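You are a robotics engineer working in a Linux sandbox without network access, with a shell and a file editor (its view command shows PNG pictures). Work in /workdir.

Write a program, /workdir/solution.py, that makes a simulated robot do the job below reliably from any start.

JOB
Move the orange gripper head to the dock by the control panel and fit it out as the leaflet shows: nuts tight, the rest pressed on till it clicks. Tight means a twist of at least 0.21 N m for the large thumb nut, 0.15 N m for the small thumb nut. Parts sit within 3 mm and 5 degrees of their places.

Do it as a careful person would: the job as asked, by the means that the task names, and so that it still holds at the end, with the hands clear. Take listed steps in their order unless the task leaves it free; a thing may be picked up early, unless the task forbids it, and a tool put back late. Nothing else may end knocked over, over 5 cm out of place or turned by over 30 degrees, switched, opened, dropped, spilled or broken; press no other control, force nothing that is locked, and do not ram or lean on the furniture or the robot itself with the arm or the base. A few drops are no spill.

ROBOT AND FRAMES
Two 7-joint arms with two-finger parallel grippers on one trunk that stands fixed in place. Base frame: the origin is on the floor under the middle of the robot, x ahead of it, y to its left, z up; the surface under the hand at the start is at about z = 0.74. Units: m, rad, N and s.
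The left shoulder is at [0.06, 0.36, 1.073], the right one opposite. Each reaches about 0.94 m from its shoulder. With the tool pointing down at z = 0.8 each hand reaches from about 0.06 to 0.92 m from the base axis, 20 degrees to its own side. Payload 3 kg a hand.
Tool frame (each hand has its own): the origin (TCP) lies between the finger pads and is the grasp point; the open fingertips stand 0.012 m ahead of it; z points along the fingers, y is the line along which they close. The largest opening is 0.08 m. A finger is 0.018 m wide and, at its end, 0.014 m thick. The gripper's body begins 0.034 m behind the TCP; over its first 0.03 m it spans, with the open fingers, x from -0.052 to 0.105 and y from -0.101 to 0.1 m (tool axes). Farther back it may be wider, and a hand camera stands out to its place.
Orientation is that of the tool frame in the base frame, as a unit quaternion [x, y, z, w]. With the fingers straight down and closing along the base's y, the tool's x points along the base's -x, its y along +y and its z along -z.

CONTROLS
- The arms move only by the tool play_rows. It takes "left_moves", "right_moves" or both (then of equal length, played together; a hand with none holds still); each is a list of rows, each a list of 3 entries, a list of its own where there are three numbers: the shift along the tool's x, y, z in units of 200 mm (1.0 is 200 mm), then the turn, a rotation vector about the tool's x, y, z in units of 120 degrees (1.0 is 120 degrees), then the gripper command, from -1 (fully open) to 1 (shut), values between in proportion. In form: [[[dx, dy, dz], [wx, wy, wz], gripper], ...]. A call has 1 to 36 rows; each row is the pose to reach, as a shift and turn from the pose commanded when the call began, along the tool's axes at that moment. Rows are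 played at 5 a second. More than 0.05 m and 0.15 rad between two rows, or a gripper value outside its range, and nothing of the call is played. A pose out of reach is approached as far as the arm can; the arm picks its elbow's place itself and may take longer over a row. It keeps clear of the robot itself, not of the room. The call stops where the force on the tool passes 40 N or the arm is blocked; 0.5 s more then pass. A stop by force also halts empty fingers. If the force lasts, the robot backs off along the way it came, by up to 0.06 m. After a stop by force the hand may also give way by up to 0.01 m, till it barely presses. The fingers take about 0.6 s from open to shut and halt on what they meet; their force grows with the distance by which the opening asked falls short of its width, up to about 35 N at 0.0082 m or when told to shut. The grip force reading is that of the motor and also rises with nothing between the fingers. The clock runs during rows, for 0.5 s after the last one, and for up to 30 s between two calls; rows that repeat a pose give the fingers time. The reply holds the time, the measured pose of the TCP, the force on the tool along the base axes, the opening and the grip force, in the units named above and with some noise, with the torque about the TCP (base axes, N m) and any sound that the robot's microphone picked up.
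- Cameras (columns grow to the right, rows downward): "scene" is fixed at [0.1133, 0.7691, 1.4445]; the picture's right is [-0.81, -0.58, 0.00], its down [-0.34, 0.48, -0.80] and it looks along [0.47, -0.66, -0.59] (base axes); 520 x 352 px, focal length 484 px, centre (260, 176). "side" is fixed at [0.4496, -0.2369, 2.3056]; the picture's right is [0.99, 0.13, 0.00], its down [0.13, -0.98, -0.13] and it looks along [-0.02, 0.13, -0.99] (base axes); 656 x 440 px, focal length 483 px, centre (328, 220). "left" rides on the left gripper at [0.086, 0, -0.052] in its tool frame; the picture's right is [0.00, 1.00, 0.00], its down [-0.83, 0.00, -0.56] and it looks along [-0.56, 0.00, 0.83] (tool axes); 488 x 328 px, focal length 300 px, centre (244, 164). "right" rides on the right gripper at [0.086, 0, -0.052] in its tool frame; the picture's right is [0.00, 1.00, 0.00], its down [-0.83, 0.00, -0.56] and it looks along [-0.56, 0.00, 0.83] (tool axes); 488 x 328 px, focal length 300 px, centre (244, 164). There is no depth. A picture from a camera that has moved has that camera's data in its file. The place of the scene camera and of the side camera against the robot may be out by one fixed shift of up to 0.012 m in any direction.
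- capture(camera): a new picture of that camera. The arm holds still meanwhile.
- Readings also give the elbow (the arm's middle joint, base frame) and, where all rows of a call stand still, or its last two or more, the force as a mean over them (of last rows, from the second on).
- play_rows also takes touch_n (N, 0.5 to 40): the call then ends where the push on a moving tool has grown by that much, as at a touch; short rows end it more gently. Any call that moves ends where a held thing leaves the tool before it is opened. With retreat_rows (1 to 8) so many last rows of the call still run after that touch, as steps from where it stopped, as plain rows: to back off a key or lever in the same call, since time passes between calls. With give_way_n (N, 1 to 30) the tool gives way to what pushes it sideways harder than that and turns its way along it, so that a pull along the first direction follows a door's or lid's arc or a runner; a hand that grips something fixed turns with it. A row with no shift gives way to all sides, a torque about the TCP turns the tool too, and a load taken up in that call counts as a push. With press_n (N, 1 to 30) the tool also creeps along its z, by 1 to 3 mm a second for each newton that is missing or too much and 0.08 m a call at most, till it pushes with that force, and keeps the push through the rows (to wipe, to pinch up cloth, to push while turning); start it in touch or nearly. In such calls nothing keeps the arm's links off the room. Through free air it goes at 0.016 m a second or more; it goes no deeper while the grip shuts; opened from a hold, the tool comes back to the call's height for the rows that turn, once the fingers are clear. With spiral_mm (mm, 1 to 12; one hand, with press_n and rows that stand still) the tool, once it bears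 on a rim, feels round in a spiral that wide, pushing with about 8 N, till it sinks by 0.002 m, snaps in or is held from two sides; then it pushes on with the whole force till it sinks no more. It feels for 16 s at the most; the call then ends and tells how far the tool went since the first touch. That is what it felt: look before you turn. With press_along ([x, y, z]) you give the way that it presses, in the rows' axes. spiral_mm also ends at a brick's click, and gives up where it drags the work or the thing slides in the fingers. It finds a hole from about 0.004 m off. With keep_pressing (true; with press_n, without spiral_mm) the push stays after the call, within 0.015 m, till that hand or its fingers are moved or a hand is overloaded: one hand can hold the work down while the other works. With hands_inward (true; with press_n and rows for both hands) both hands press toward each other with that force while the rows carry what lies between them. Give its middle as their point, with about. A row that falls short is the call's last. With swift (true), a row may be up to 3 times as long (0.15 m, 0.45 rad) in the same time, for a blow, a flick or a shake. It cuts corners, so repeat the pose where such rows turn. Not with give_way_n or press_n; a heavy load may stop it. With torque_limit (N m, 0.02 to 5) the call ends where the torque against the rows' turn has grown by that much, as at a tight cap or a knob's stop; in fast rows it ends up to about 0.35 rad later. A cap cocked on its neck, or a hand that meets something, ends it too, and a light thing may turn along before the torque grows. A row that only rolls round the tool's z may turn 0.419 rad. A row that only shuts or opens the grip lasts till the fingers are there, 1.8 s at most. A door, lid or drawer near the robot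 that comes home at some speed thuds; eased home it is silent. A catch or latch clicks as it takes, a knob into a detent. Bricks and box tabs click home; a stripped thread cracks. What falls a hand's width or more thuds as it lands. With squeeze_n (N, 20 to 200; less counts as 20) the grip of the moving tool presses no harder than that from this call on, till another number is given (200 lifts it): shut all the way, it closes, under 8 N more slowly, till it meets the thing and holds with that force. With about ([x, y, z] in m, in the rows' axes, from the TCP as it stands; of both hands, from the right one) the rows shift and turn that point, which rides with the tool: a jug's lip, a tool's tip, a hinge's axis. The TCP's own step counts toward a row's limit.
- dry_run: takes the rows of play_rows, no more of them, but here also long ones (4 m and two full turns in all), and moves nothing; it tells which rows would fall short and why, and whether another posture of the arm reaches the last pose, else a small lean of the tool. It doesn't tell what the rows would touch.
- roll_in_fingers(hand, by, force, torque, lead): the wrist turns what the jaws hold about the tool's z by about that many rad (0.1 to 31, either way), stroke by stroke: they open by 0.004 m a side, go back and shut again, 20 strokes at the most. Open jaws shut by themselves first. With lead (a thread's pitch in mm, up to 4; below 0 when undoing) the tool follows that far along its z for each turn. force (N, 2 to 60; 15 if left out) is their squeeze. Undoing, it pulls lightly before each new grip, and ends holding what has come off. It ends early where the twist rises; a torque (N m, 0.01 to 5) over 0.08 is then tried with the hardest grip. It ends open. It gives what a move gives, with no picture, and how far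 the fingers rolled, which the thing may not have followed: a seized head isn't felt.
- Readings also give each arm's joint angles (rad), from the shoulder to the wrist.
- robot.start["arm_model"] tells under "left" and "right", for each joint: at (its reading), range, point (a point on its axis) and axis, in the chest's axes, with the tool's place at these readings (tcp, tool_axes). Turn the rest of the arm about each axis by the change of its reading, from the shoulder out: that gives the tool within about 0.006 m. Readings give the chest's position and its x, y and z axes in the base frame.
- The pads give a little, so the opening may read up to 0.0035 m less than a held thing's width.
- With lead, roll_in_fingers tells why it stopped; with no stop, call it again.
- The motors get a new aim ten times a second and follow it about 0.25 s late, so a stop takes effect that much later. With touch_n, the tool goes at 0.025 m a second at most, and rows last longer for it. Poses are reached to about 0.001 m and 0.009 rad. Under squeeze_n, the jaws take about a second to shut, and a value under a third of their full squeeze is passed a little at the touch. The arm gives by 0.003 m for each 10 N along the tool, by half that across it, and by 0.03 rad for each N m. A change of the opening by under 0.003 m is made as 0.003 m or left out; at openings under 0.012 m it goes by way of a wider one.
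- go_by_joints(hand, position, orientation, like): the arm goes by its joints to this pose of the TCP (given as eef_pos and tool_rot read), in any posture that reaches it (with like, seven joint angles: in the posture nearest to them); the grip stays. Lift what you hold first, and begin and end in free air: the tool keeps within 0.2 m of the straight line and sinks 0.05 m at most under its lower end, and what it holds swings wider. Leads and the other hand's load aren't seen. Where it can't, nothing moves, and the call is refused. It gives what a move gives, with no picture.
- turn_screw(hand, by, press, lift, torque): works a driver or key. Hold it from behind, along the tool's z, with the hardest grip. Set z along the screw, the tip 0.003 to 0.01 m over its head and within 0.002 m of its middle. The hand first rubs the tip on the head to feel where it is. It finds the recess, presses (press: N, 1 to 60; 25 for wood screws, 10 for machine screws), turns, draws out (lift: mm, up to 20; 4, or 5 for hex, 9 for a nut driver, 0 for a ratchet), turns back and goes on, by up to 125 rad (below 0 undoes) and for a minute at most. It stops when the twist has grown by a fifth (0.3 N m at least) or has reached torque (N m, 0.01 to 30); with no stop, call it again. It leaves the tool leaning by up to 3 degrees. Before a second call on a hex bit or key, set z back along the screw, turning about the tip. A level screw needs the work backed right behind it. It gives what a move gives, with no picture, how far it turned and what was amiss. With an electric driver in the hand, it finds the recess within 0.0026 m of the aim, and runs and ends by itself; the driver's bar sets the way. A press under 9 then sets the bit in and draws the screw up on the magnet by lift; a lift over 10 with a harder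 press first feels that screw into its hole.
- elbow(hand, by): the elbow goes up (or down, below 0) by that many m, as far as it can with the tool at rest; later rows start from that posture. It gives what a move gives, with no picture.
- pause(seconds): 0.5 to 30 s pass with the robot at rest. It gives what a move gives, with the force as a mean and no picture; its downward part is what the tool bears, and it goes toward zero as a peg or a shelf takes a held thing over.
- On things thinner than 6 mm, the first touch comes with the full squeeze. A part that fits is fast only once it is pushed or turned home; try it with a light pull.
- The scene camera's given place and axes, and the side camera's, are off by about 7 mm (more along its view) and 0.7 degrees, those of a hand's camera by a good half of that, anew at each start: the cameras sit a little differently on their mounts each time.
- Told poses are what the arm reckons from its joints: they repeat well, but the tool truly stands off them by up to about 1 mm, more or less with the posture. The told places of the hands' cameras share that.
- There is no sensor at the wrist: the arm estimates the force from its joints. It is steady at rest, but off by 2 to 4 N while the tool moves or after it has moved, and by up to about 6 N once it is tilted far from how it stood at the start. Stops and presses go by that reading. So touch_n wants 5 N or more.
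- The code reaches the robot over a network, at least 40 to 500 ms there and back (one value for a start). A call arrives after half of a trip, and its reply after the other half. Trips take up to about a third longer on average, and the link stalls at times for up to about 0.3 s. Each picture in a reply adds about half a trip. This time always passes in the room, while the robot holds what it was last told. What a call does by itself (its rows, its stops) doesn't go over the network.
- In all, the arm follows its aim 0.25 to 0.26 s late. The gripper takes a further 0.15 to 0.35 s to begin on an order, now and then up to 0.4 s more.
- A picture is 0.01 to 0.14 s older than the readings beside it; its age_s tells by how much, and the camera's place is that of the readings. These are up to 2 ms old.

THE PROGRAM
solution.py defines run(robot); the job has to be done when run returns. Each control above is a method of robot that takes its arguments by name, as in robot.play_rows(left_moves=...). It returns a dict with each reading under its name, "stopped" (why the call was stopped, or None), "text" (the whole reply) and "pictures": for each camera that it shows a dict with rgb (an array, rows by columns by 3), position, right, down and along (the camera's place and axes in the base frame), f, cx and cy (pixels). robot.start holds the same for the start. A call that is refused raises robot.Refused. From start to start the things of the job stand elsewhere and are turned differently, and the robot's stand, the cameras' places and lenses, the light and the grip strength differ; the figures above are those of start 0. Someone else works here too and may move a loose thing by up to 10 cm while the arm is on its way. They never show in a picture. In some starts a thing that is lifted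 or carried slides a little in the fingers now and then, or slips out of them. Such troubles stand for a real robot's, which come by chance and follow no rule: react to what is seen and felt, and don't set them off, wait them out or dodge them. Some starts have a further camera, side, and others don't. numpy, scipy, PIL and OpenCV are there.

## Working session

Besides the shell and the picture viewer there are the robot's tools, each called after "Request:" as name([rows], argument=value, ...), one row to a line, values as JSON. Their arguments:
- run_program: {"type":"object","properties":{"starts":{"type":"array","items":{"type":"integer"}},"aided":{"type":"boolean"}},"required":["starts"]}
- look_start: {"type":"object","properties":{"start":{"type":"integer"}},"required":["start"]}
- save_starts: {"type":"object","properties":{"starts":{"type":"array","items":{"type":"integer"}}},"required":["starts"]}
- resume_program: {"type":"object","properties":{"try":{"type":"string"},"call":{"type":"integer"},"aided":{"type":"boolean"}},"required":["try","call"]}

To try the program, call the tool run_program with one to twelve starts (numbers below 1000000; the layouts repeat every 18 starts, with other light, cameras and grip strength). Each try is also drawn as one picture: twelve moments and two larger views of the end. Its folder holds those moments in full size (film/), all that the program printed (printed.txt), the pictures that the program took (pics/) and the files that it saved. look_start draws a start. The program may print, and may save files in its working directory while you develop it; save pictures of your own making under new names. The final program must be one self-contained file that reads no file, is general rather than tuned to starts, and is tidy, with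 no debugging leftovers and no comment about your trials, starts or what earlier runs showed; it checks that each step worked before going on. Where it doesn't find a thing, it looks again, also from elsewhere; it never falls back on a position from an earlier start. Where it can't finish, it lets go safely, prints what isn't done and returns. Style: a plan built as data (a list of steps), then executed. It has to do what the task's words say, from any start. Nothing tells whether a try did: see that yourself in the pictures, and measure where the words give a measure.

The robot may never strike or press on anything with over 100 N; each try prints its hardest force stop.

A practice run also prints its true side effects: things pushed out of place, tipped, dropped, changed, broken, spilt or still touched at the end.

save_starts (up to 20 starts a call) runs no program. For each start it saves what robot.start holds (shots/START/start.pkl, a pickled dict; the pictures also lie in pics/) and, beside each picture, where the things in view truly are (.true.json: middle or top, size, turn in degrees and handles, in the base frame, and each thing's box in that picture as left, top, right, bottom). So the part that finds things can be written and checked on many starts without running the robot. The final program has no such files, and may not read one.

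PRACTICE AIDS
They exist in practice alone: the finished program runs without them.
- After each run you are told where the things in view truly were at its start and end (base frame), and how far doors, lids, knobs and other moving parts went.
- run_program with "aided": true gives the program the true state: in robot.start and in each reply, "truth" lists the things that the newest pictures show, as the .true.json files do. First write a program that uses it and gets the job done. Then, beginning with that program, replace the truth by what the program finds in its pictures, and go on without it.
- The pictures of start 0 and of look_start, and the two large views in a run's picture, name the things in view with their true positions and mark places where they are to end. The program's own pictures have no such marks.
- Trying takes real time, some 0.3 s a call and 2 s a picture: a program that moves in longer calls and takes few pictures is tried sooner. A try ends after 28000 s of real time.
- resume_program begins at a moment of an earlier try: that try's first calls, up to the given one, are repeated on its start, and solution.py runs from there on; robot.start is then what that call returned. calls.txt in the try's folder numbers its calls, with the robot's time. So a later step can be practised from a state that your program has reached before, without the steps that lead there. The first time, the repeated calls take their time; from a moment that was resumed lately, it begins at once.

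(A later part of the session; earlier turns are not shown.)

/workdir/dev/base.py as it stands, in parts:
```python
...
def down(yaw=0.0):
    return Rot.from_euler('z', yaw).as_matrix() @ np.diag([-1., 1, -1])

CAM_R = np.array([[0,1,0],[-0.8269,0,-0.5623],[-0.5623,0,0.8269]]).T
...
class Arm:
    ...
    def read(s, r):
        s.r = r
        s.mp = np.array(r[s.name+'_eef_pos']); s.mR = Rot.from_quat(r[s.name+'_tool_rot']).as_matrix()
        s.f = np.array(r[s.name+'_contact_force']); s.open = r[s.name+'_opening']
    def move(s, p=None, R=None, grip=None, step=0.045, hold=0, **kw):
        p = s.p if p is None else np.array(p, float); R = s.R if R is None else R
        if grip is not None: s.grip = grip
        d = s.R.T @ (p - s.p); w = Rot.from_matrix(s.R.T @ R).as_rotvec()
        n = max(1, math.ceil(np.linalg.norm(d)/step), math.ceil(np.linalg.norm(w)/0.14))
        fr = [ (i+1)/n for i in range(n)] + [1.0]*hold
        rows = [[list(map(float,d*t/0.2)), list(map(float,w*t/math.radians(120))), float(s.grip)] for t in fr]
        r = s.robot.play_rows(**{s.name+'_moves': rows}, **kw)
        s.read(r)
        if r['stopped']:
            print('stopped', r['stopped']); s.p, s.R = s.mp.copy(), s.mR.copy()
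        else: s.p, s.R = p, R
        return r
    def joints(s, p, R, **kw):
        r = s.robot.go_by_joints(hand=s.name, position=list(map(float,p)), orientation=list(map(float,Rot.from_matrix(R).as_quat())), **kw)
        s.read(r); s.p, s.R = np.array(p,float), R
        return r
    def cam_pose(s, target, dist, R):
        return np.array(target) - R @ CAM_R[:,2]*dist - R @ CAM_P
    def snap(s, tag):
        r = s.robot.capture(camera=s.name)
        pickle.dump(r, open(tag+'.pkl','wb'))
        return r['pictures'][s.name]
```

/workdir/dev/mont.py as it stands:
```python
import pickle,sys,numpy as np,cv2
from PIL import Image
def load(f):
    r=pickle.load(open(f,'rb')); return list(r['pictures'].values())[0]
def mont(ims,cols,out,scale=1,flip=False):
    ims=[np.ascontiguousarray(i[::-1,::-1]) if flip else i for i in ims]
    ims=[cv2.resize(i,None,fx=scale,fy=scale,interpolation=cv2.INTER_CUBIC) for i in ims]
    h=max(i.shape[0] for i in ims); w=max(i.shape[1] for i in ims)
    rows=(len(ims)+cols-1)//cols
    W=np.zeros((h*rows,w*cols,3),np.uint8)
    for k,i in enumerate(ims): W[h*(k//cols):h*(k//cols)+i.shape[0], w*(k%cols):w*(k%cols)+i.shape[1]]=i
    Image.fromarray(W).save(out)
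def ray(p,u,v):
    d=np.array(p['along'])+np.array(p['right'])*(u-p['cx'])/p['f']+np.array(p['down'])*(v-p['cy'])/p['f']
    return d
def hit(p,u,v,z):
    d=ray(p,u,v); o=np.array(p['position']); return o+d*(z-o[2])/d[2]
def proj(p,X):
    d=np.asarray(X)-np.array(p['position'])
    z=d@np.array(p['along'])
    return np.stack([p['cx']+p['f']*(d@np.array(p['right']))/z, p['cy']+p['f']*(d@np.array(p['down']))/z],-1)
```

View /workdir/tmp/a.png

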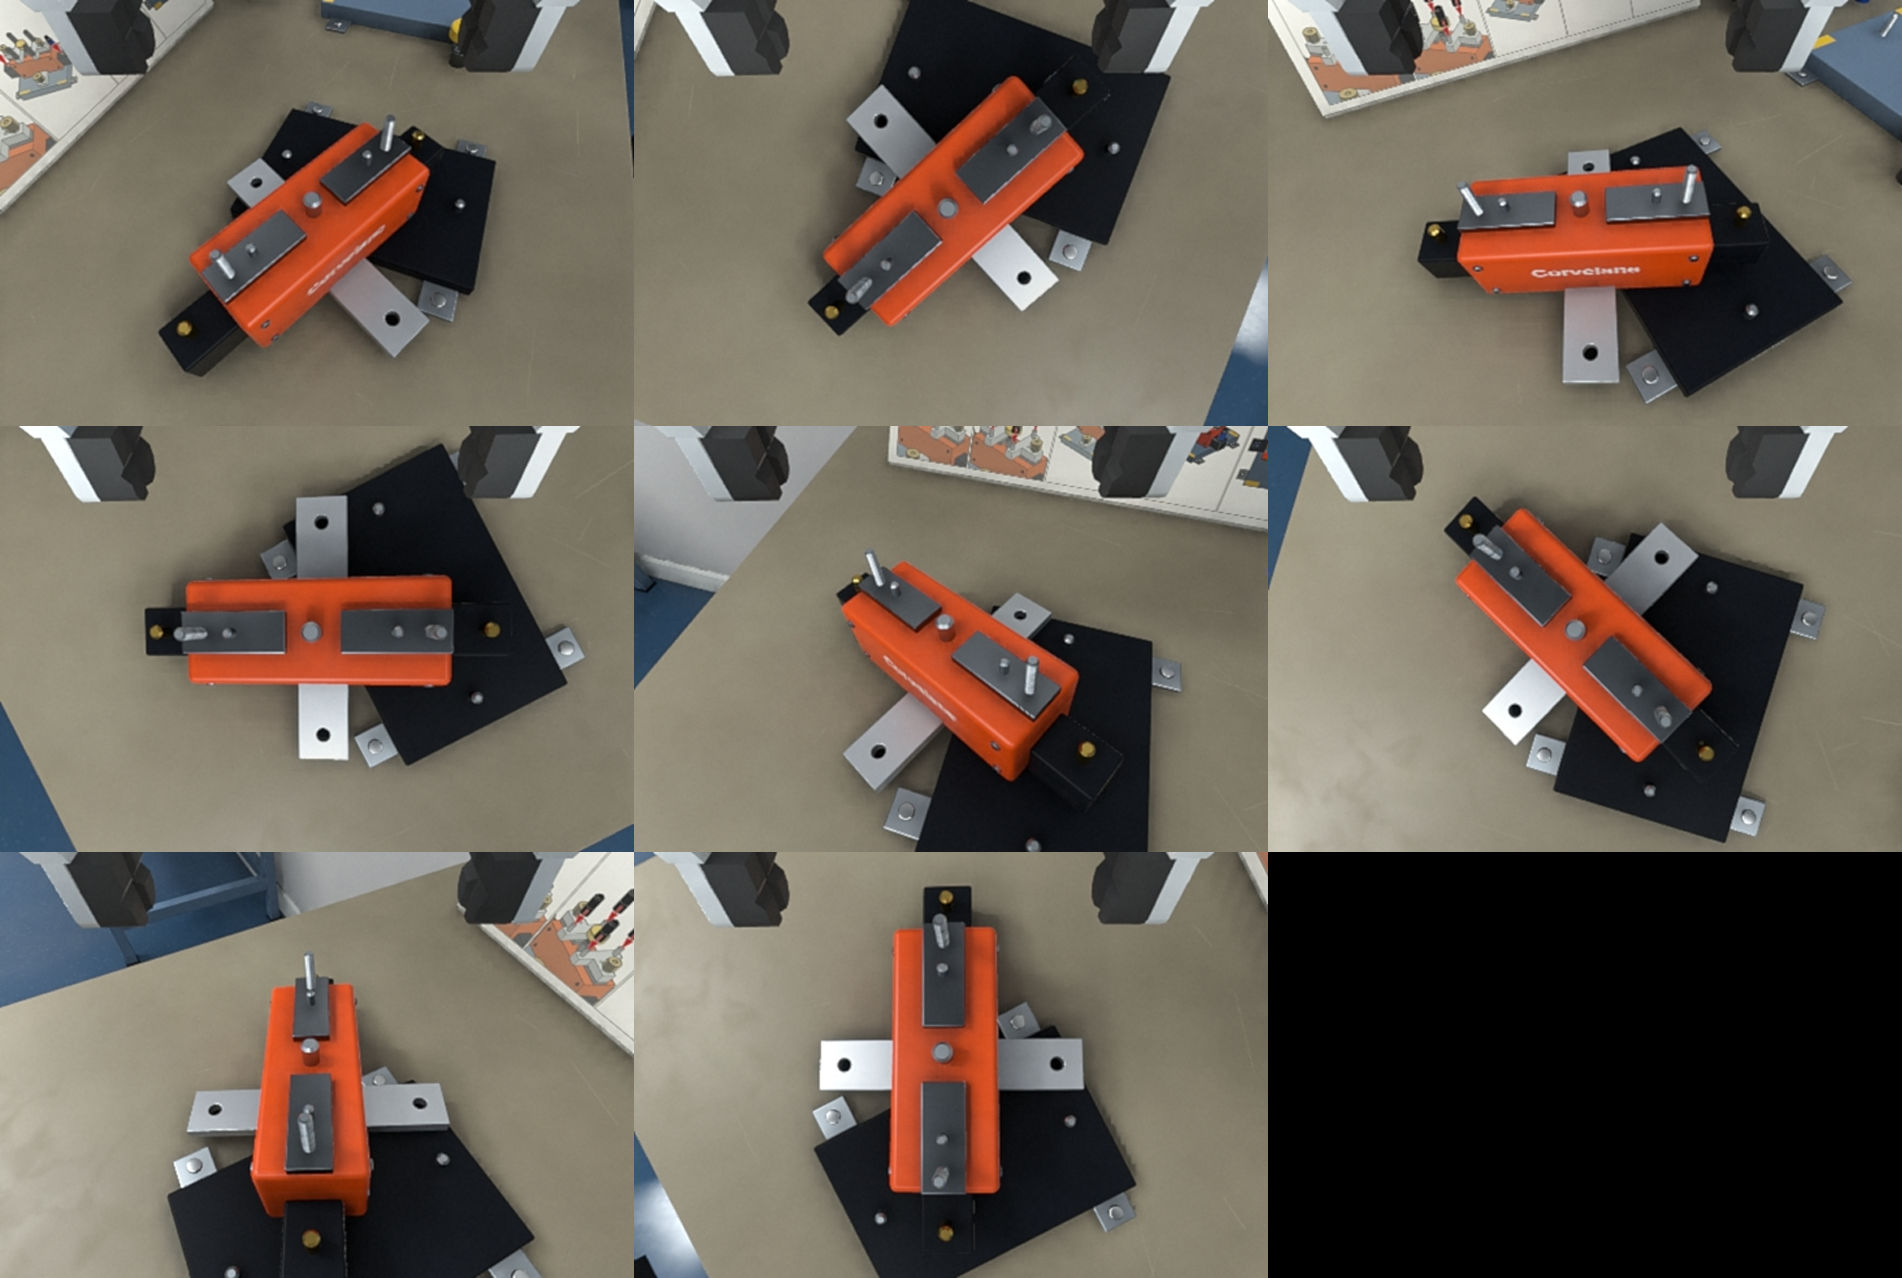

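View /workdir/tmp/b.png

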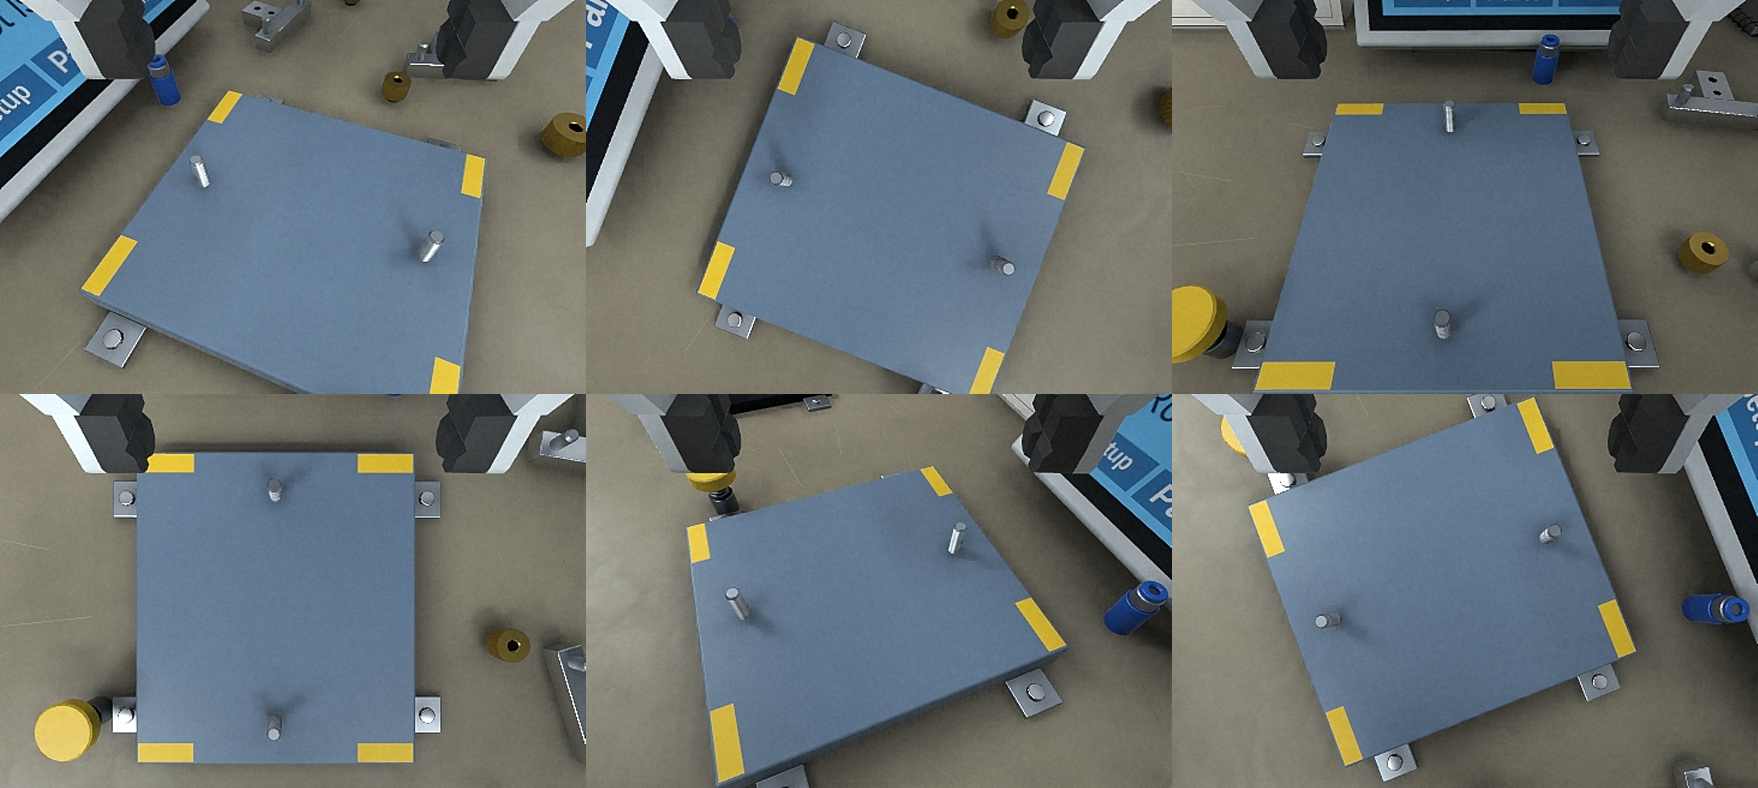

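View /workdir/tmp/c.png

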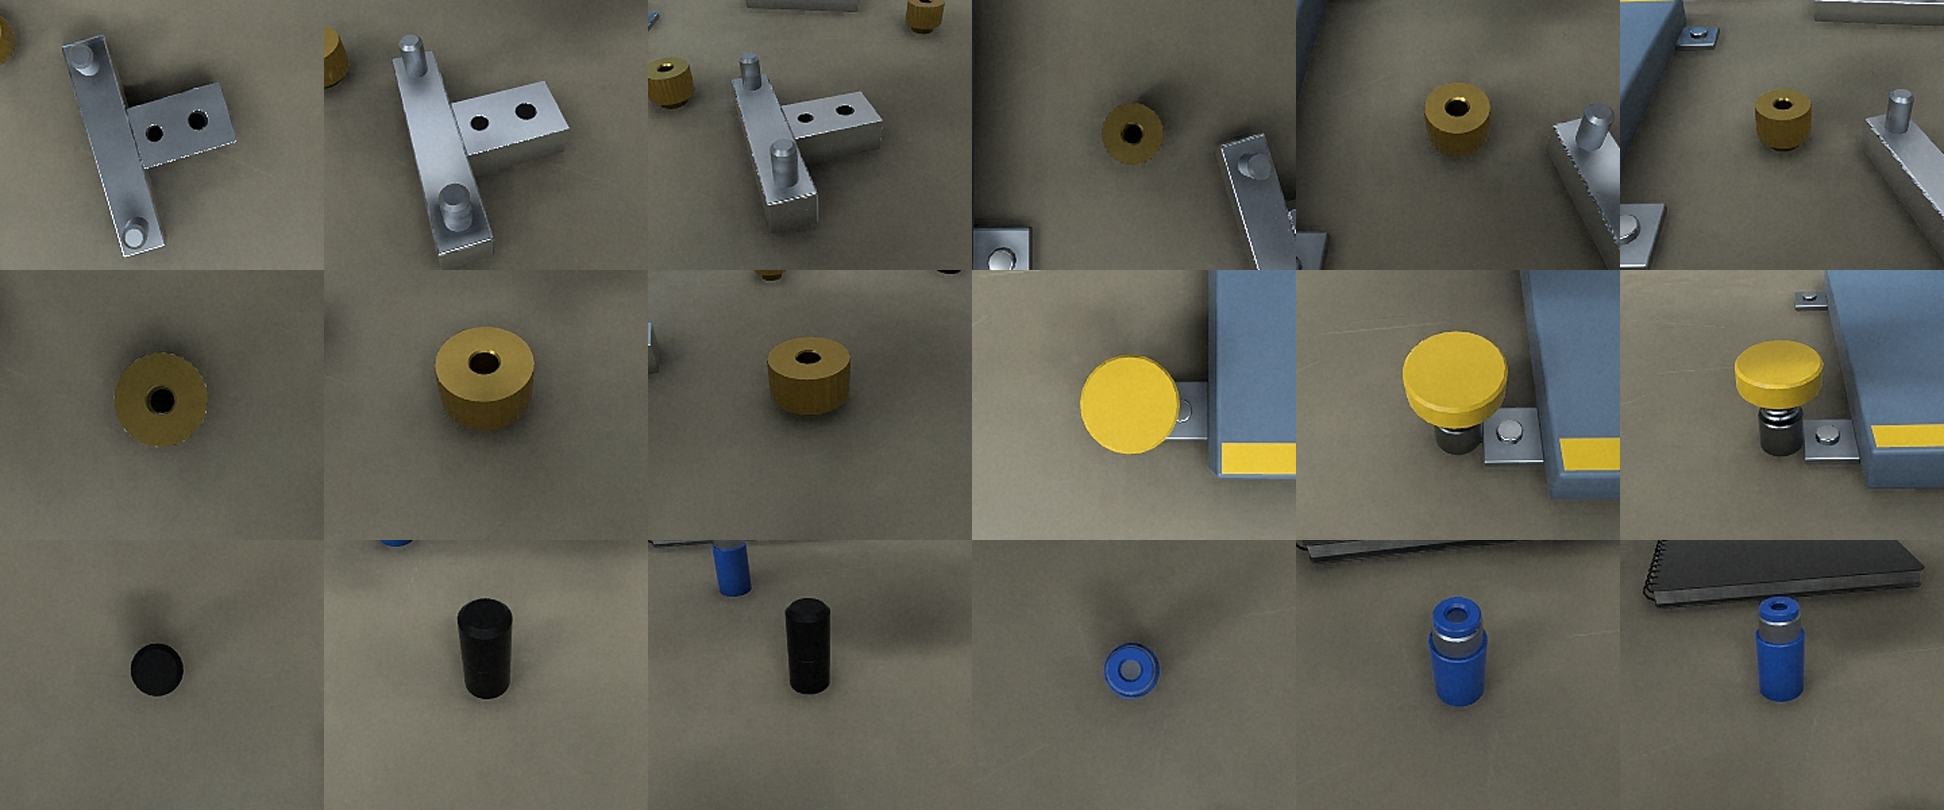

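```bash
cd /workdir; cat > tmp/t1.py <<'E'
import sys; sys.path.insert(0,'dev')
from mont import *
from base import *
np.set_printoptions(precision=4,suppress=True,linewidth=150)
for s in range(8):
    d=pickle.load(open(f'shots/{s}/start.pkl','rb'))
    for h in ('left','right'):
        p=d['pictures'][h]; Rc=np.array([p['right'],p['down'],p['along']]).T
        R=Rot.from_quat(d[h+'_tool_rot']).as_matrix()
        print(s,h,R.T@(p['position']-d[h+'_eef_pos']), Rot.from_matrix(R.T@Rc@CAM_R.T).as_rotvec(),p['f'])
r=pickle.load(open('runs/004_start3/d5.pkl','rb')); print({k:v for k,v in r.items() if k not in('pictures','truth')})
for i in range(18):
    r=pickle.load(open(f'runs/004_start3/p{i}.pkl','rb'));p=r['pictures']['right']
    if 'right_eef_pos' in r:
        Rc=np.array([p['right'],p['down'],p['along']]).T
        R=Rot.from_quat(r['right_tool_rot']).as_matrix()
        print(R.T@(p['position']-r['right_eef_pos']), Rot.from_matrix(R.T@Rc@CAM_R.T).as_rotvec())
print(r['truth'][0])
E
python3 tmp/t1.py; cat runs/004_start3/calls.txt | sed -n 25,34p
```

```text
0 left [ 0.0865  0.0002 -0.0525] [ 0.0005 -0.0007 -0.0009] 299.7
0 right [ 0.0859 -0.0013 -0.0526] [ 0.0003  0.0004 -0.0017] 299.7
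1 left [ 0.0863  0.0002 -0.0526] [-0.0008  0.001   0.0023] 299.7
1 right [ 0.0865  0.0014 -0.0524] [-0.0002  0.0003  0.0004] 299.7
2 left [ 0.0865 -0.0005 -0.0526] [-0.0011  0.0004 -0.0012] 299.7
2 right [ 0.0866 -0.0018 -0.0525] [-0.0004  0.0009 -0.0006] 299.7
3 left [ 0.0863 -0.0001 -0.0524] [-0.0002 -0.0009  0.0002] 299.7
3 right [ 0.0881  0.0005 -0.0523] [ 0.0017 -0.0009  0.0005] 299.7
4 left [ 0.0863  0.0003 -0.0525] [ 0.0002 -0.0018 -0.0003] 299.7
4 right [ 0.0851 -0.0002 -0.0524] [ 0.0011 -0.0013  0.0005] 299.7
5 left [ 0.0864  0.0003 -0.0527] [-0.0012  0.0015  0.0011] 299.7
5 right [ 0.0872 -0.0004 -0.0524] [-0.0016  0.002  -0.0002] 299.7
6 left [ 0.0864 -0.0002 -0.0527] [-0.0007  0.0021  0.0002] 299.7
6 right [ 0.0878 -0.0006 -0.0522] [-0.0008  0.0019  0.0003] 299.7
7 left [ 0.0863  0.0004 -0.053 ] [-0.0006  0.0011  0.0012] 299.7
7 right [ 0.0859  0.0014 -0.0524] [-0.0011  0.0002  0.0006] 299.7
{'stopped': None, 'text': 'taken', 'taken': ''}
{'name': 'orange gripper head', 'centre': [0.466, 0.522, 0.794], 'size': [0.216, 0.168, 0.087], 'yaw': 63.0, 'tilt': 6, 'foot_top_z': [0.737, 0.852]}
25 35.0 s capture
26 37.9 s play_rows
27 38.1 s capture
28 40.3 s play_rows
29 40.5 s capture
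30 42.0 s play_rows
31 44.9 s play_rows
32 46.3 s play_rows
33 46.5 s capture
34 48.4 s play_rows
```

```bash
cd /workdir; python3 -c "
import sys; sys.path.insert(0,'dev')
from mont import *
d='runs/004_start3/'
a=load(d+'d3.pkl')['rgb']; b=load(d+'h3.pkl')['rgb']; c=load(d+'p1.pkl')['rgb']; e=load(d+'h2.pkl')['rgb']
def z(i): return cv2.resize(i,None,fx=7,fy=7,interpolation=cv2.INTER_NEAREST)
mont([z(a[10:100,130:270]),z(b[120:210,100:240]),z(c[110:200,170:310]),z(e[130:220,100:240])],2,'tmp/a.png',1,True)
np.set_printoptions(linewidth=200)
print(a[28,180:200].T); print(a[15:45,165].T)
"
```

```text
[[207 206 206 209 208 208 209 208 207 194 110 106 104 105 103 102 106 109 107 105]
 [177 177 178 181 179 180 181 180 182 182 117 122 124 124 122 124 125 126 125 123]
 [ 63  63  64  66  64  65  65  68  85 121 104 138 144 144 142 145 147 147 147 147]]
[[109 106 104 102 100 103 202 212 211 212 208 210 213 212 212 213 212 214 213 213 212 199 109 108 107 106 107 106 110 108]
 [108 106 103 103 104 106 189 187 184 183 180 182 183 180 183 182 181 185 184 184 187 186 116 124 127 126 126 125 128 126]
 [100  94  94  98 103  87 127  88  70  68  65  67  68  68  70  69  67  67  67  70  86 123 101 139 148 147 147 146 148 148]]
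```

View /workdir/tmp/a.png

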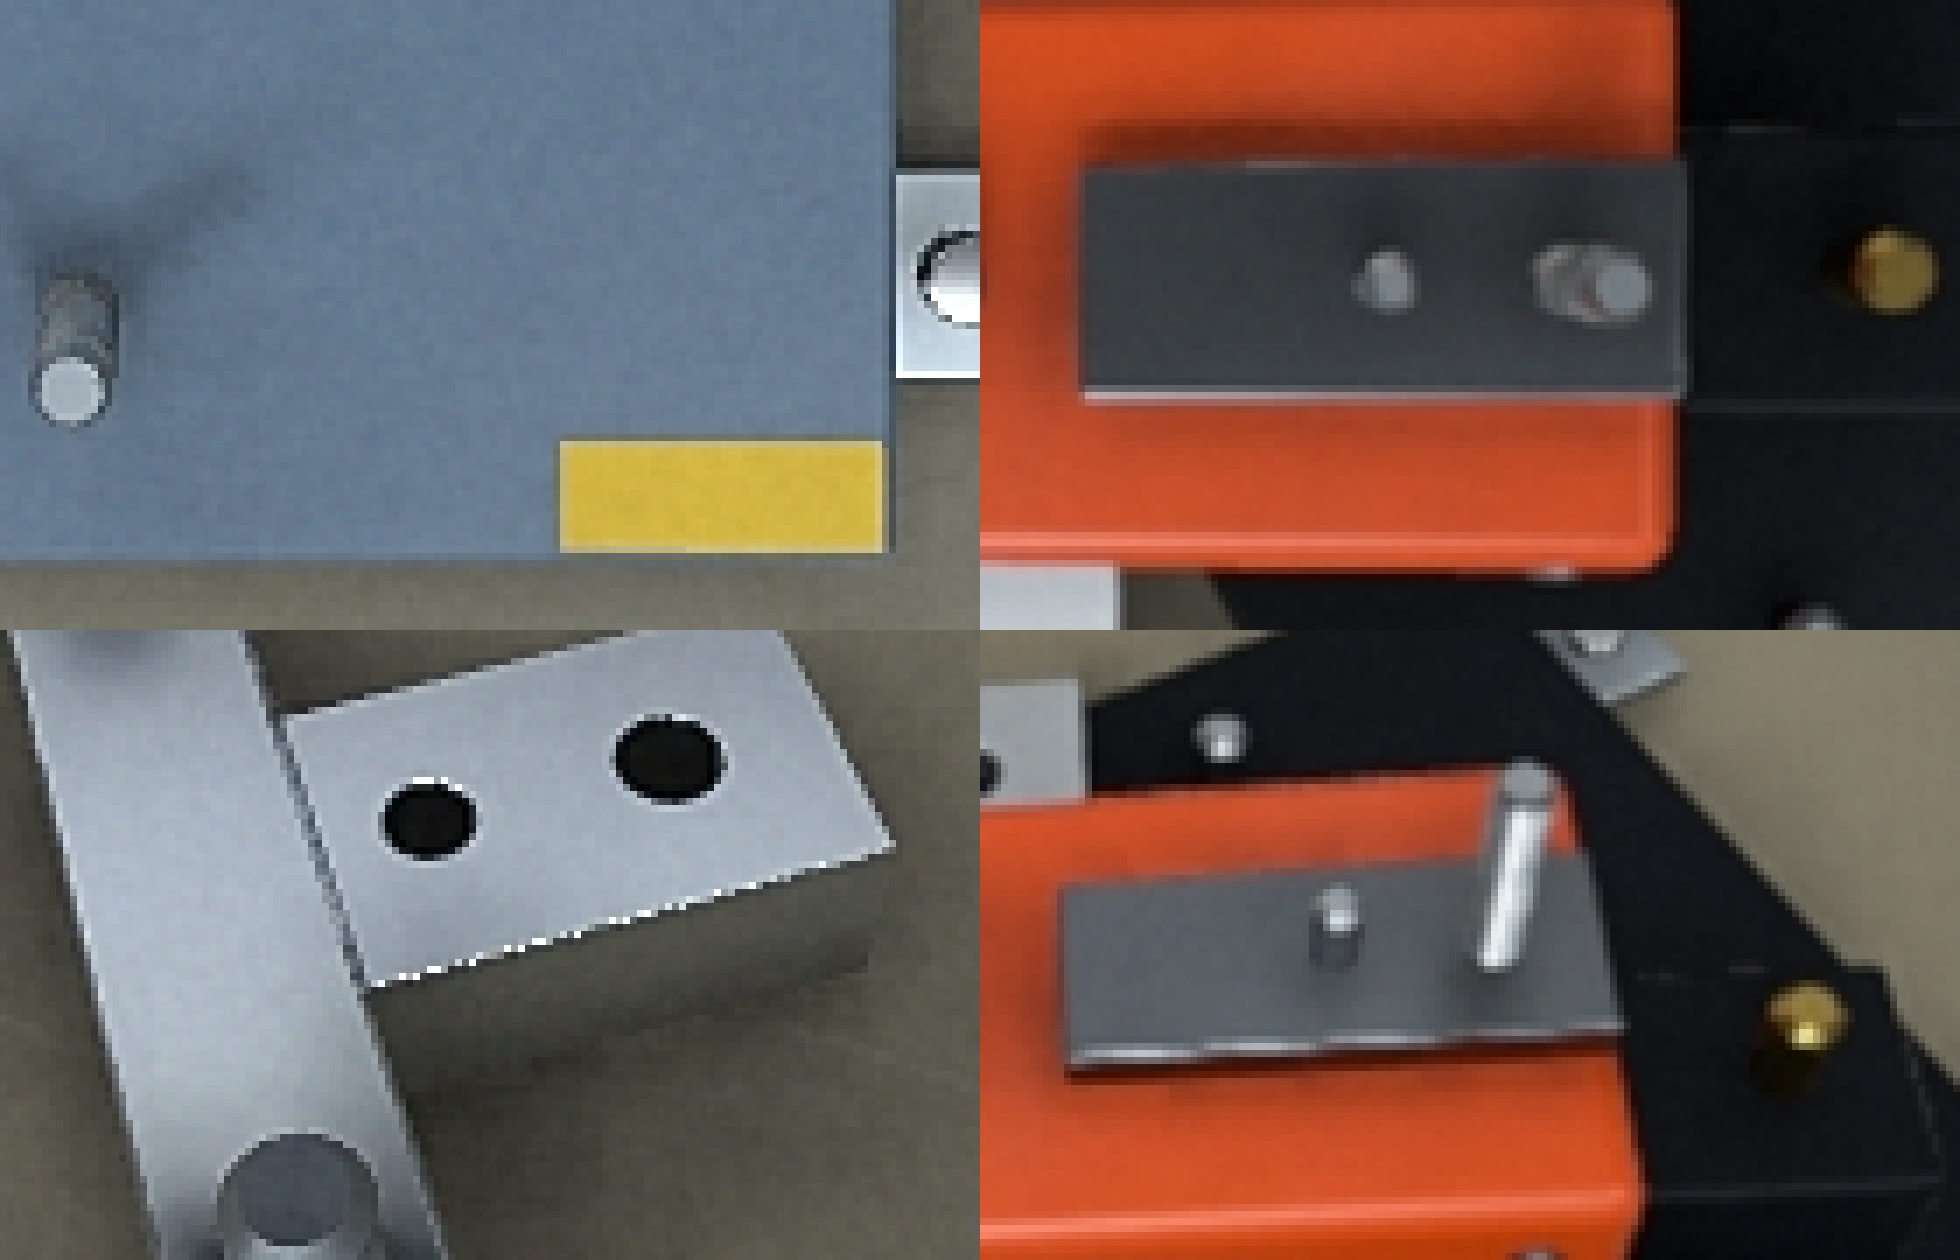

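```bash
cd /workdir; cat > dev/geo.py <<'E'
import numpy as np, cv2, pickle
from scipy.spatial.transform import Rotation as Rot
from scipy.optimize import least_squares
from PIL import Image
np.set_printoptions(precision=4,suppress=True,linewidth=170)
def rv(w): return Rot.from_rotvec(w).as_matrix()
def rz(a): return rv([0,0,a])
class Shot:
    def __init__(s,pic):
        s.rgb=pic['rgb'].astype(np.float32)
        R=np.column_stack([pic['right'],pic['down'],pic['along']]); u,_,vt=np.linalg.svd(R); s.R0=u@vt
        s.p0=np.array(pic['position'],float); s.f=pic['f']; s.c=np.array([pic['cx'],pic['cy']])-0.5
        s.set(np.zeros(6))
    def set(s,m):
        s.p=s.p0+s.R0@m[:3]; s.R=s.R0@rv(m[3:6]); s.k=m[6] if len(m)>6 else 0; s.fs=1+(m[7] if len(m)>7 else 0)
    def project(s,X):
        d=(np.asarray(X)-s.p)@s.R; n=d[...,:2]/d[...,2:]
        return s.c+s.f*s.fs*n*(1+s.k*(n**2).sum(-1,keepdims=True))
    def ray(s,uv):
        n=(np.asarray(uv,float)-s.c)/s.f
        return np.concatenate([n,np.ones_like(n[...,:1])],-1)@s.R.T
    def hit(s,uv,z):
        d=s.ray(uv); return s.p+d*((z-s.p[2])/d[...,2:])
def shot(f):
    r=pickle.load(open(f,'rb')); return Shot(list(r['pictures'].values())[0])
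def seg(a,b,n,trim=0.12):
    a,b=np.array(a,float),np.array(b,float); t=np.linspace(trim,1-trim,n)[:,None]
    return np.hstack([a+(b-a)*t,np.tile((b-a)/np.linalg.norm(b-a),(n,1))])
def circ(c,r,n=24,a0=0,a1=2*np.pi):
    a=np.linspace(a0,a1,n,endpoint=False); z=0*a
    return np.column_stack([c[0]+r*np.cos(a),c[1]+r*np.sin(a),c[2]+z,-np.sin(a),np.cos(a),z])
def rect(x0,x1,y0,y1,z,nx,ny,trim=.12):
    return np.vstack([seg([x0,y0,z],[x1,y0,z],nx,trim),seg([x1,y0,z],[x1,y1,z],ny,trim),seg([x1,y1,z],[x0,y1,z],nx,trim),seg([x0,y1,z],[x0,y0,z],ny,trim)])
def place(E,R,p): return np.hstack([E[:,:3]@R.T+p,E[:,3:]@R.T])
def edges(s,E,reach,w=None,img=None):
    img=s.rgb if img is None else img
    uv=s.project(E[:,:3]); t=s.project(E[:,:3]+1e-4*E[:,3:])-uv; t/=np.linalg.norm(t,axis=1,keepdims=True)
    n=np.column_stack([t[:,1],-t[:,0]])  # inward for ccw seen from above
    ss=np.arange(-reach-1,reach+1.01,.25)
    prof=0
    for k in(-1,0,1):
        P=(uv[:,None]+ss[None,:,None]*n[:,None]+k*t[:,None]).astype(np.float32)
        prof=prof+cv2.remap(img,P[...,0],P[...,1],cv2.INTER_CUBIC,borderMode=cv2.BORDER_REPLICATE)/3
    g=prof[:,6:]-prof[:,:-6]; sg=ss[3:-3]
    st=np.linalg.norm(g,axis=2) if w is None else g@np.array(w)
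    i=np.argmax(st[:,1:-1],1)+1; k=np.arange(len(i))
    a,b,c=st[k,i-1],st[k,i],st[k,i+1]
    off=sg[i]+.25*np.clip((a-c)/(2*(a-2*b+c)-1e-9),-1,1)
    h,wd=img.shape[:2]
    ok=(uv[:,0]>3)&(uv[:,0]<wd-4)&(uv[:,1]>3)&(uv[:,1]<h-4)&(b>12)&(b>=a)&(b>=c)
    return uv+off[:,None]*n,n,ok,b
def fit(shots,model,x0,reaches=(8,4,2,2),w=None,prior=None,verbose=True):
    x=np.array(x0,float)
    for reach in reaches:
        obs=[]
        for s in shots:
            E=model(x,s); obs.append(edges(s,E,reach,w))
        def res(x):
            r=[(((s.project(model(x,s)[:,:3])-q)*n).sum(1))[ok] for s,(q,n,ok,b) in zip(shots,obs)]
            if prior: r.append(prior(x))
            return np.concatenate(r)
        sol=least_squares(res,x,loss='cauchy',f_scale=max(.3,reach/6),x_scale=1e-3); x=sol.x
    if verbose:
        print('median resid',np.median(np.abs(sol.fun)),len(sol.fun),'sd',np.sqrt(np.diag(np.linalg.pinv(sol.jac.T@sol.jac)))*.3*1000)
    return x,obs
def draw(s,E,scale=3,obs=None,crop=True):
    im=cv2.resize(s.rgb.astype(np.uint8),None,fx=scale,fy=scale,interpolation=cv2.INTER_CUBIC)
    uv=(s.project(E[:,:3])+.5)*scale-.5
    for u in uv: cv2.circle(im,tuple((u*16).round().astype(int).tolist()),14,(0,255,0),-1,cv2.LINE_AA,4)
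    if obs is not None:
        for u in (obs[0][obs[2]]+.5)*scale-.5: cv2.circle(im,tuple((u*16).round().astype(int).tolist()),10,(255,0,255),-1,cv2.LINE_AA,4)
    if crop:
        lo=np.maximum(uv.min(0)-30,0).astype(int); hi=(uv.max(0)+30).astype(int); im=im[lo[1]:hi[1],lo[0]:hi[0]]
    return im
def tri(shots,uvs):
    A=np.zeros((3,3)); b=np.zeros(3)
    for s,uv in zip(shots,uvs):
        d=s.ray(uv); d/=np.linalg.norm(d); M=np.eye(3)-np.outer(d,d); A+=M; b+=M@s.p
    X=np.linalg.solve(A,b); return X,[np.round(s.project(X)-uv,1) for s,uv in zip(shots,uvs)]
E
cat > tmp/t2.py <<'E'
import sys; sys.path.insert(0,'dev')
from geo import *
from mont import mont
S=[shot(f'runs/004_start3/d{i}.pkl') for i in range(6)]
def U(u,v): return [487-u/1.2,327-(v-394)/1.2]
for uv in [(137,743),(193,762),(413,455),(358,473),(274,727),(274,490)]: print(S[3].hit(U(*uv),.76))
def model(x,s):
    s.set(np.r_[x[:6],x[14:16]])
    a,b,c,d=x[10:14]
    E=np.vstack([rect(min(sx*a,sx*b),max(sx*a,sx*b),min(sy*c,sy*d),max(sy*c,sy*d),0,4,10,.2) for sx in(-1,1) for sy in(-1,1)])
    return place(E,rz(x[9]),x[6:9])
x0=np.r_[np.zeros(6),.496,.14,.76,0,.083,.094,.05,.084,0,0]
for pw in (1e5,1e-1):
  x,obs=fit(S,model,x0,(12,8,4,2,2),w=[.6,.5,-.3],prior=lambda x:x[14:]*pw)
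  print(x)
  for s,(q,n,ok,b) in zip(S,obs):
    r=((s.project(model(x,s)[:,:3])-q)*n).sum(1)[ok]; print(np.linalg.lstsq(n[ok],r,rcond=None)[0], np.median(abs(r)))
  x0=x
mont([draw(s,model(x,s),2,o,False) for s,o in zip(S,obs)][:4],2,'tmp/a.png')
E
python3 tmp/t2.py
```

```text
[0.3953 0.2243 0.76  ]
[0.3837 0.1902 0.76  ]
[0.5712 0.0557 0.76  ]
[0.5602 0.0894 0.76  ]
[0.405  0.1408 0.76  ]
[0.5497 0.1407 0.76  ]
median resid 0.1154155493955318 47 sd [  866.0238   318.0928 16646.6074    77.3129    80.8721   325.3583 16748.4212   816.5446   199.3762   351.4618 13524.3061  8728.6996 17644.4056 30453.35       0.003
     0.003 ]
[ 0.0112  0.004  -0.0087  0.0184 -0.0411  0.0077  0.5335  0.1415  0.7613 -0.0093  0.0433  0.0727  0.0885  0.0885  0.      0.    ]
[-3.687  -0.8487] 0.37859974145459635
[13.9751  5.4328] 0.14831908519128356
[-5.7480e+09 -2.2747e+10] 0.04755653435567307
[   1.1563 -104.0385] 0.18147072340398063
[0.0452 0.0487] 0.003400865965554889
[-54.4873  22.0473] 0.2299798370488383
median resid 0.041099789600804404 101 sd [249556.1279  94848.2379  53404.165       3.0877      6.9108      7.8551  55446.9339  53860.1927  40972.5255      7.9359  21769.4811  55367.8375  54705.4078  52100.5526
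     35.8509      5.851 ]
[ -1695.9738   1475.9101 -31371.771       0.0453      0.0571     -0.0234   7182.6532   1717.7845    622.3296      0.0071   2351.7222   5762.4948  12255.9014  12400.6635
      0.4893     -0.1113]
[-4.172  -1.7805] 0.0805603763449303
[-0.0825  0.3637] 0.05259581514565684
[ 0.2007 -0.018 ] 0.03035062324727287
[-1.6033  0.5213] 0.060009388603143365
[0.164  0.3752] 0.026490475844497596
[ 49.2494 -14.6933] 0.510075545164726
```

```bash
cd /workdir; sed -i 's/x0=np.r_\[np.zeros(6),.496,.14,.76,0,.083,.094,.05,.084,0,0\]/x0=np.r_[np.zeros(6),.4775,.14,.76,0,.083,.094,.05,.084,0,0]/; s/prior=lambda x:x\[14:\]\*pw/prior=lambda x:np.r_[x[14:]*pw,x[:6]*10]/' tmp/t2.py; python3 tmp/t2.py
```

```text
[0.3953 0.2243 0.76  ]
[0.3837 0.1902 0.76  ]
[0.5712 0.0557 0.76  ]
[0.5602 0.0894 0.76  ]
[0.405  0.1408 0.76  ]
[0.5497 0.1407 0.76  ]
median resid 0.1501026641907444 641 sd [0.1796 0.1262 8.1722 0.4432 0.6425 1.1886 0.4299 0.44   0.0676 1.2008 3.0634 3.4902 1.8596 3.1151 0.003  0.003 ]
[ 0.0013 -0.001   0.0004 -0.0015 -0.0026  0.0093  0.4776  0.1407  0.7607 -0.0111  0.0822  0.0937  0.0499  0.0835 -0.      0.    ]
[-0.0128  0.1831] 0.08701865972223077
[-0.0366 -0.1302] 0.11475778536412133
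[ 0.2662 -0.0324] 0.19964007326834135
[-0.027   0.0491] 0.12700424986787406
[0.2396 0.0002] 0.22988052266506157
[-0.2356 -0.0482] 0.16489366711538855
median resid 0.15491919643797153 641 sd [0.1943 0.1638 9.2019 0.556  0.6813 1.2261 0.4768 0.4868 0.0882 1.2537 3.3944 3.8649 2.0581 3.4512 4.3306 2.0244]
[ 0.0013 -0.0011 -0.0081 -0.0019 -0.0023  0.009   0.4772  0.1411  0.7606 -0.0106  0.085   0.0968  0.0516  0.0864  0.0008  0.0053]
[0.0139 0.1357] 0.11113171788823072
[-0.0398 -0.0955] 0.11270755051583581
[ 0.314  -0.0235] 0.179975298452513
[0.0004 0.035 ] 0.15108357028054004
[ 0.2311 -0.0363] 0.19850000550888103
[-0.2297 -0.0315] 0.17026293437994183
```

View /workdir/tmp/a.png

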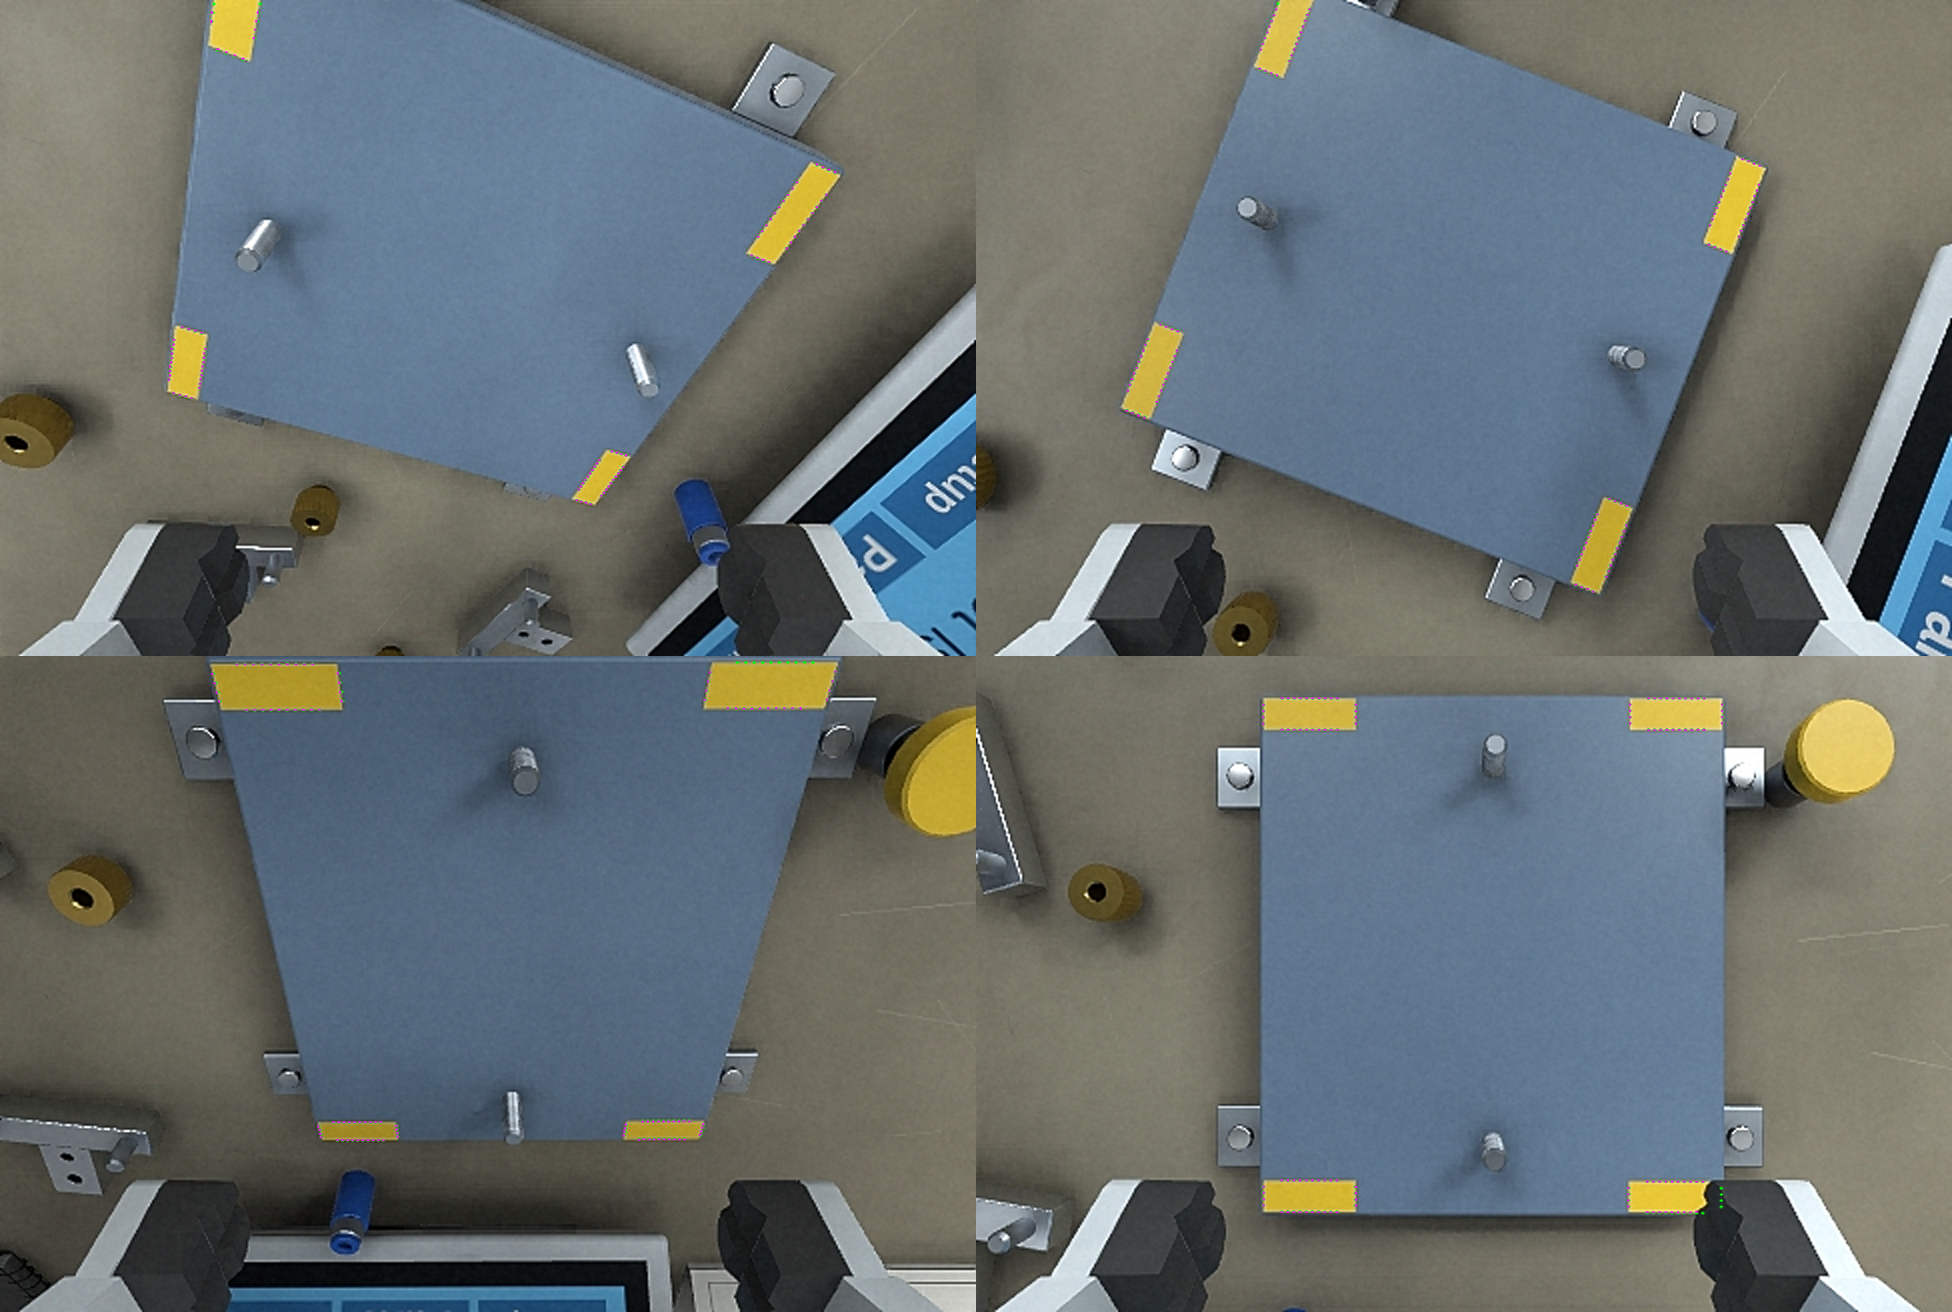

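```bash
cd /workdir; python3 - <<'E'
import re
s=open('dev/base.py').read()
s=s.replace("""        else: s.p, s.R = p, R
""","""        else:
            s.p, s.R = p, R
            if not kw and (np.linalg.norm(s.mp-p)>0.002 or Rot.from_matrix(s.mR.T@R).magnitude()>0.015):
                print('SHORT', s.mp-p, r['text'][:300], [k for k in r][18:]); s.p, s.R = s.mp.copy(), s.mR.copy()
""")
s=s.replace("pickle.dump(r, open","r['move']=s.r; pickle.dump(r, open")
open('dev/base.py','w').write(s)
E
cat > dev/e3.py <<'E'
def T(yaw,tilt): return down(yaw) @ Rot.from_euler('y', tilt).as_matrix()
def run(robot):
    L = Arm(robot,'left'); Rr = Arm(robot,'right')
    c0 = np.array([0.49,-0.04,0.76]); h=np.array([0.412,0.198,0.81])
    for A,sg in ((L,-1),(Rr,1)):
        k=0
        for yaw,tilt,dist,off in ((0,.597,.33,(0,.1)),(0,.597,.33,(0,-.1)),(0,.597,.22,(0,0)),(0,0,.24,(-.02,0)),(sg*1.3,0,.24,(0,0)),(sg*1.3,.597,.25,(0,0)),(-sg*1.0,.3,.3,(0,0)),(-sg*1.0,0,.24,(0,0))):
            R=T(yaw,tilt); p=A.cam_pose(c0+[*off,0],dist,R); A.move(p,R); print(A.name,k,(A.mp-p).round(4)); A.snap(f'{A.name}d{k}'); k+=1
        if A is L:
            k=0
            A.move([0.45,0.15,0.97],down(0))
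            y0=math.radians(31)
            for yaw,tilt,dist,o in ((y0,.597,.2,0),(y0,.597,.15,.06),(y0,.597,.15,-.06),(y0,0,.19,0),(y0,-.4,.22,0),(y0-1.57,.597,.17,0),(y0-1.57,0,.17,0.04),(y0-1.57,0,.17,-0.04),(y0-1.57,-.4,.22,0),(y0-.8,-.2,.2,0)):
                R=T(yaw,tilt); p=A.cam_pose(h+o*np.array([np.cos(y0),np.sin(y0),0]),dist,R); A.move(p,R); print(A.name,k,(A.mp-p).round(4),p); A.snap(f'h{k}'); k+=1
            A.move([0.45,0.4,1.05],down(0))
    Rr.move([0.45,-0.15,0.95],down(0))
    R=T(-1.57,-.97); L.move(L.cam_pose([0.45,-0.15,0.97],0.33,R),R); L.snap('g0')
    Rr.move(None,down(1.57)); L.snap('g1')
    Rr.move(None,down(1.57),grip=-0.3,hold=4)
    L.move(L.cam_pose([0.45,-0.15,0.95],0.22,R),R); L.snap('g2')
    Rr.move(None,down(1.0),grip=-1,hold=4);L.snap('g3')
    for g in (-.5,0,.3,.5,.6,.7,1):
        Rr.move(grip=g,hold=4); print(g,Rr.open,Rr.r['right_grasp_force'],Rr.r['t']); Rr.snap(f'o{g}')
    p=Rr.p.copy()
    for d in ([.0003,0,0],[.0006,0,0],[.001,0,0],[.002,0,0],[.001,0,0],[0,0,0],[0,.0005,0],[0,.001,0],[0,0,0],[0,0,-.0005],[0,0,-.001],[0,0,-.02],[0,0,0]):
        Rr.move(p+d); print(d,(Rr.mp-p).round(4),Rr.f)
E
cat dev/base.py dev/e3.py > solution.py
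```

```text
(no output)
```

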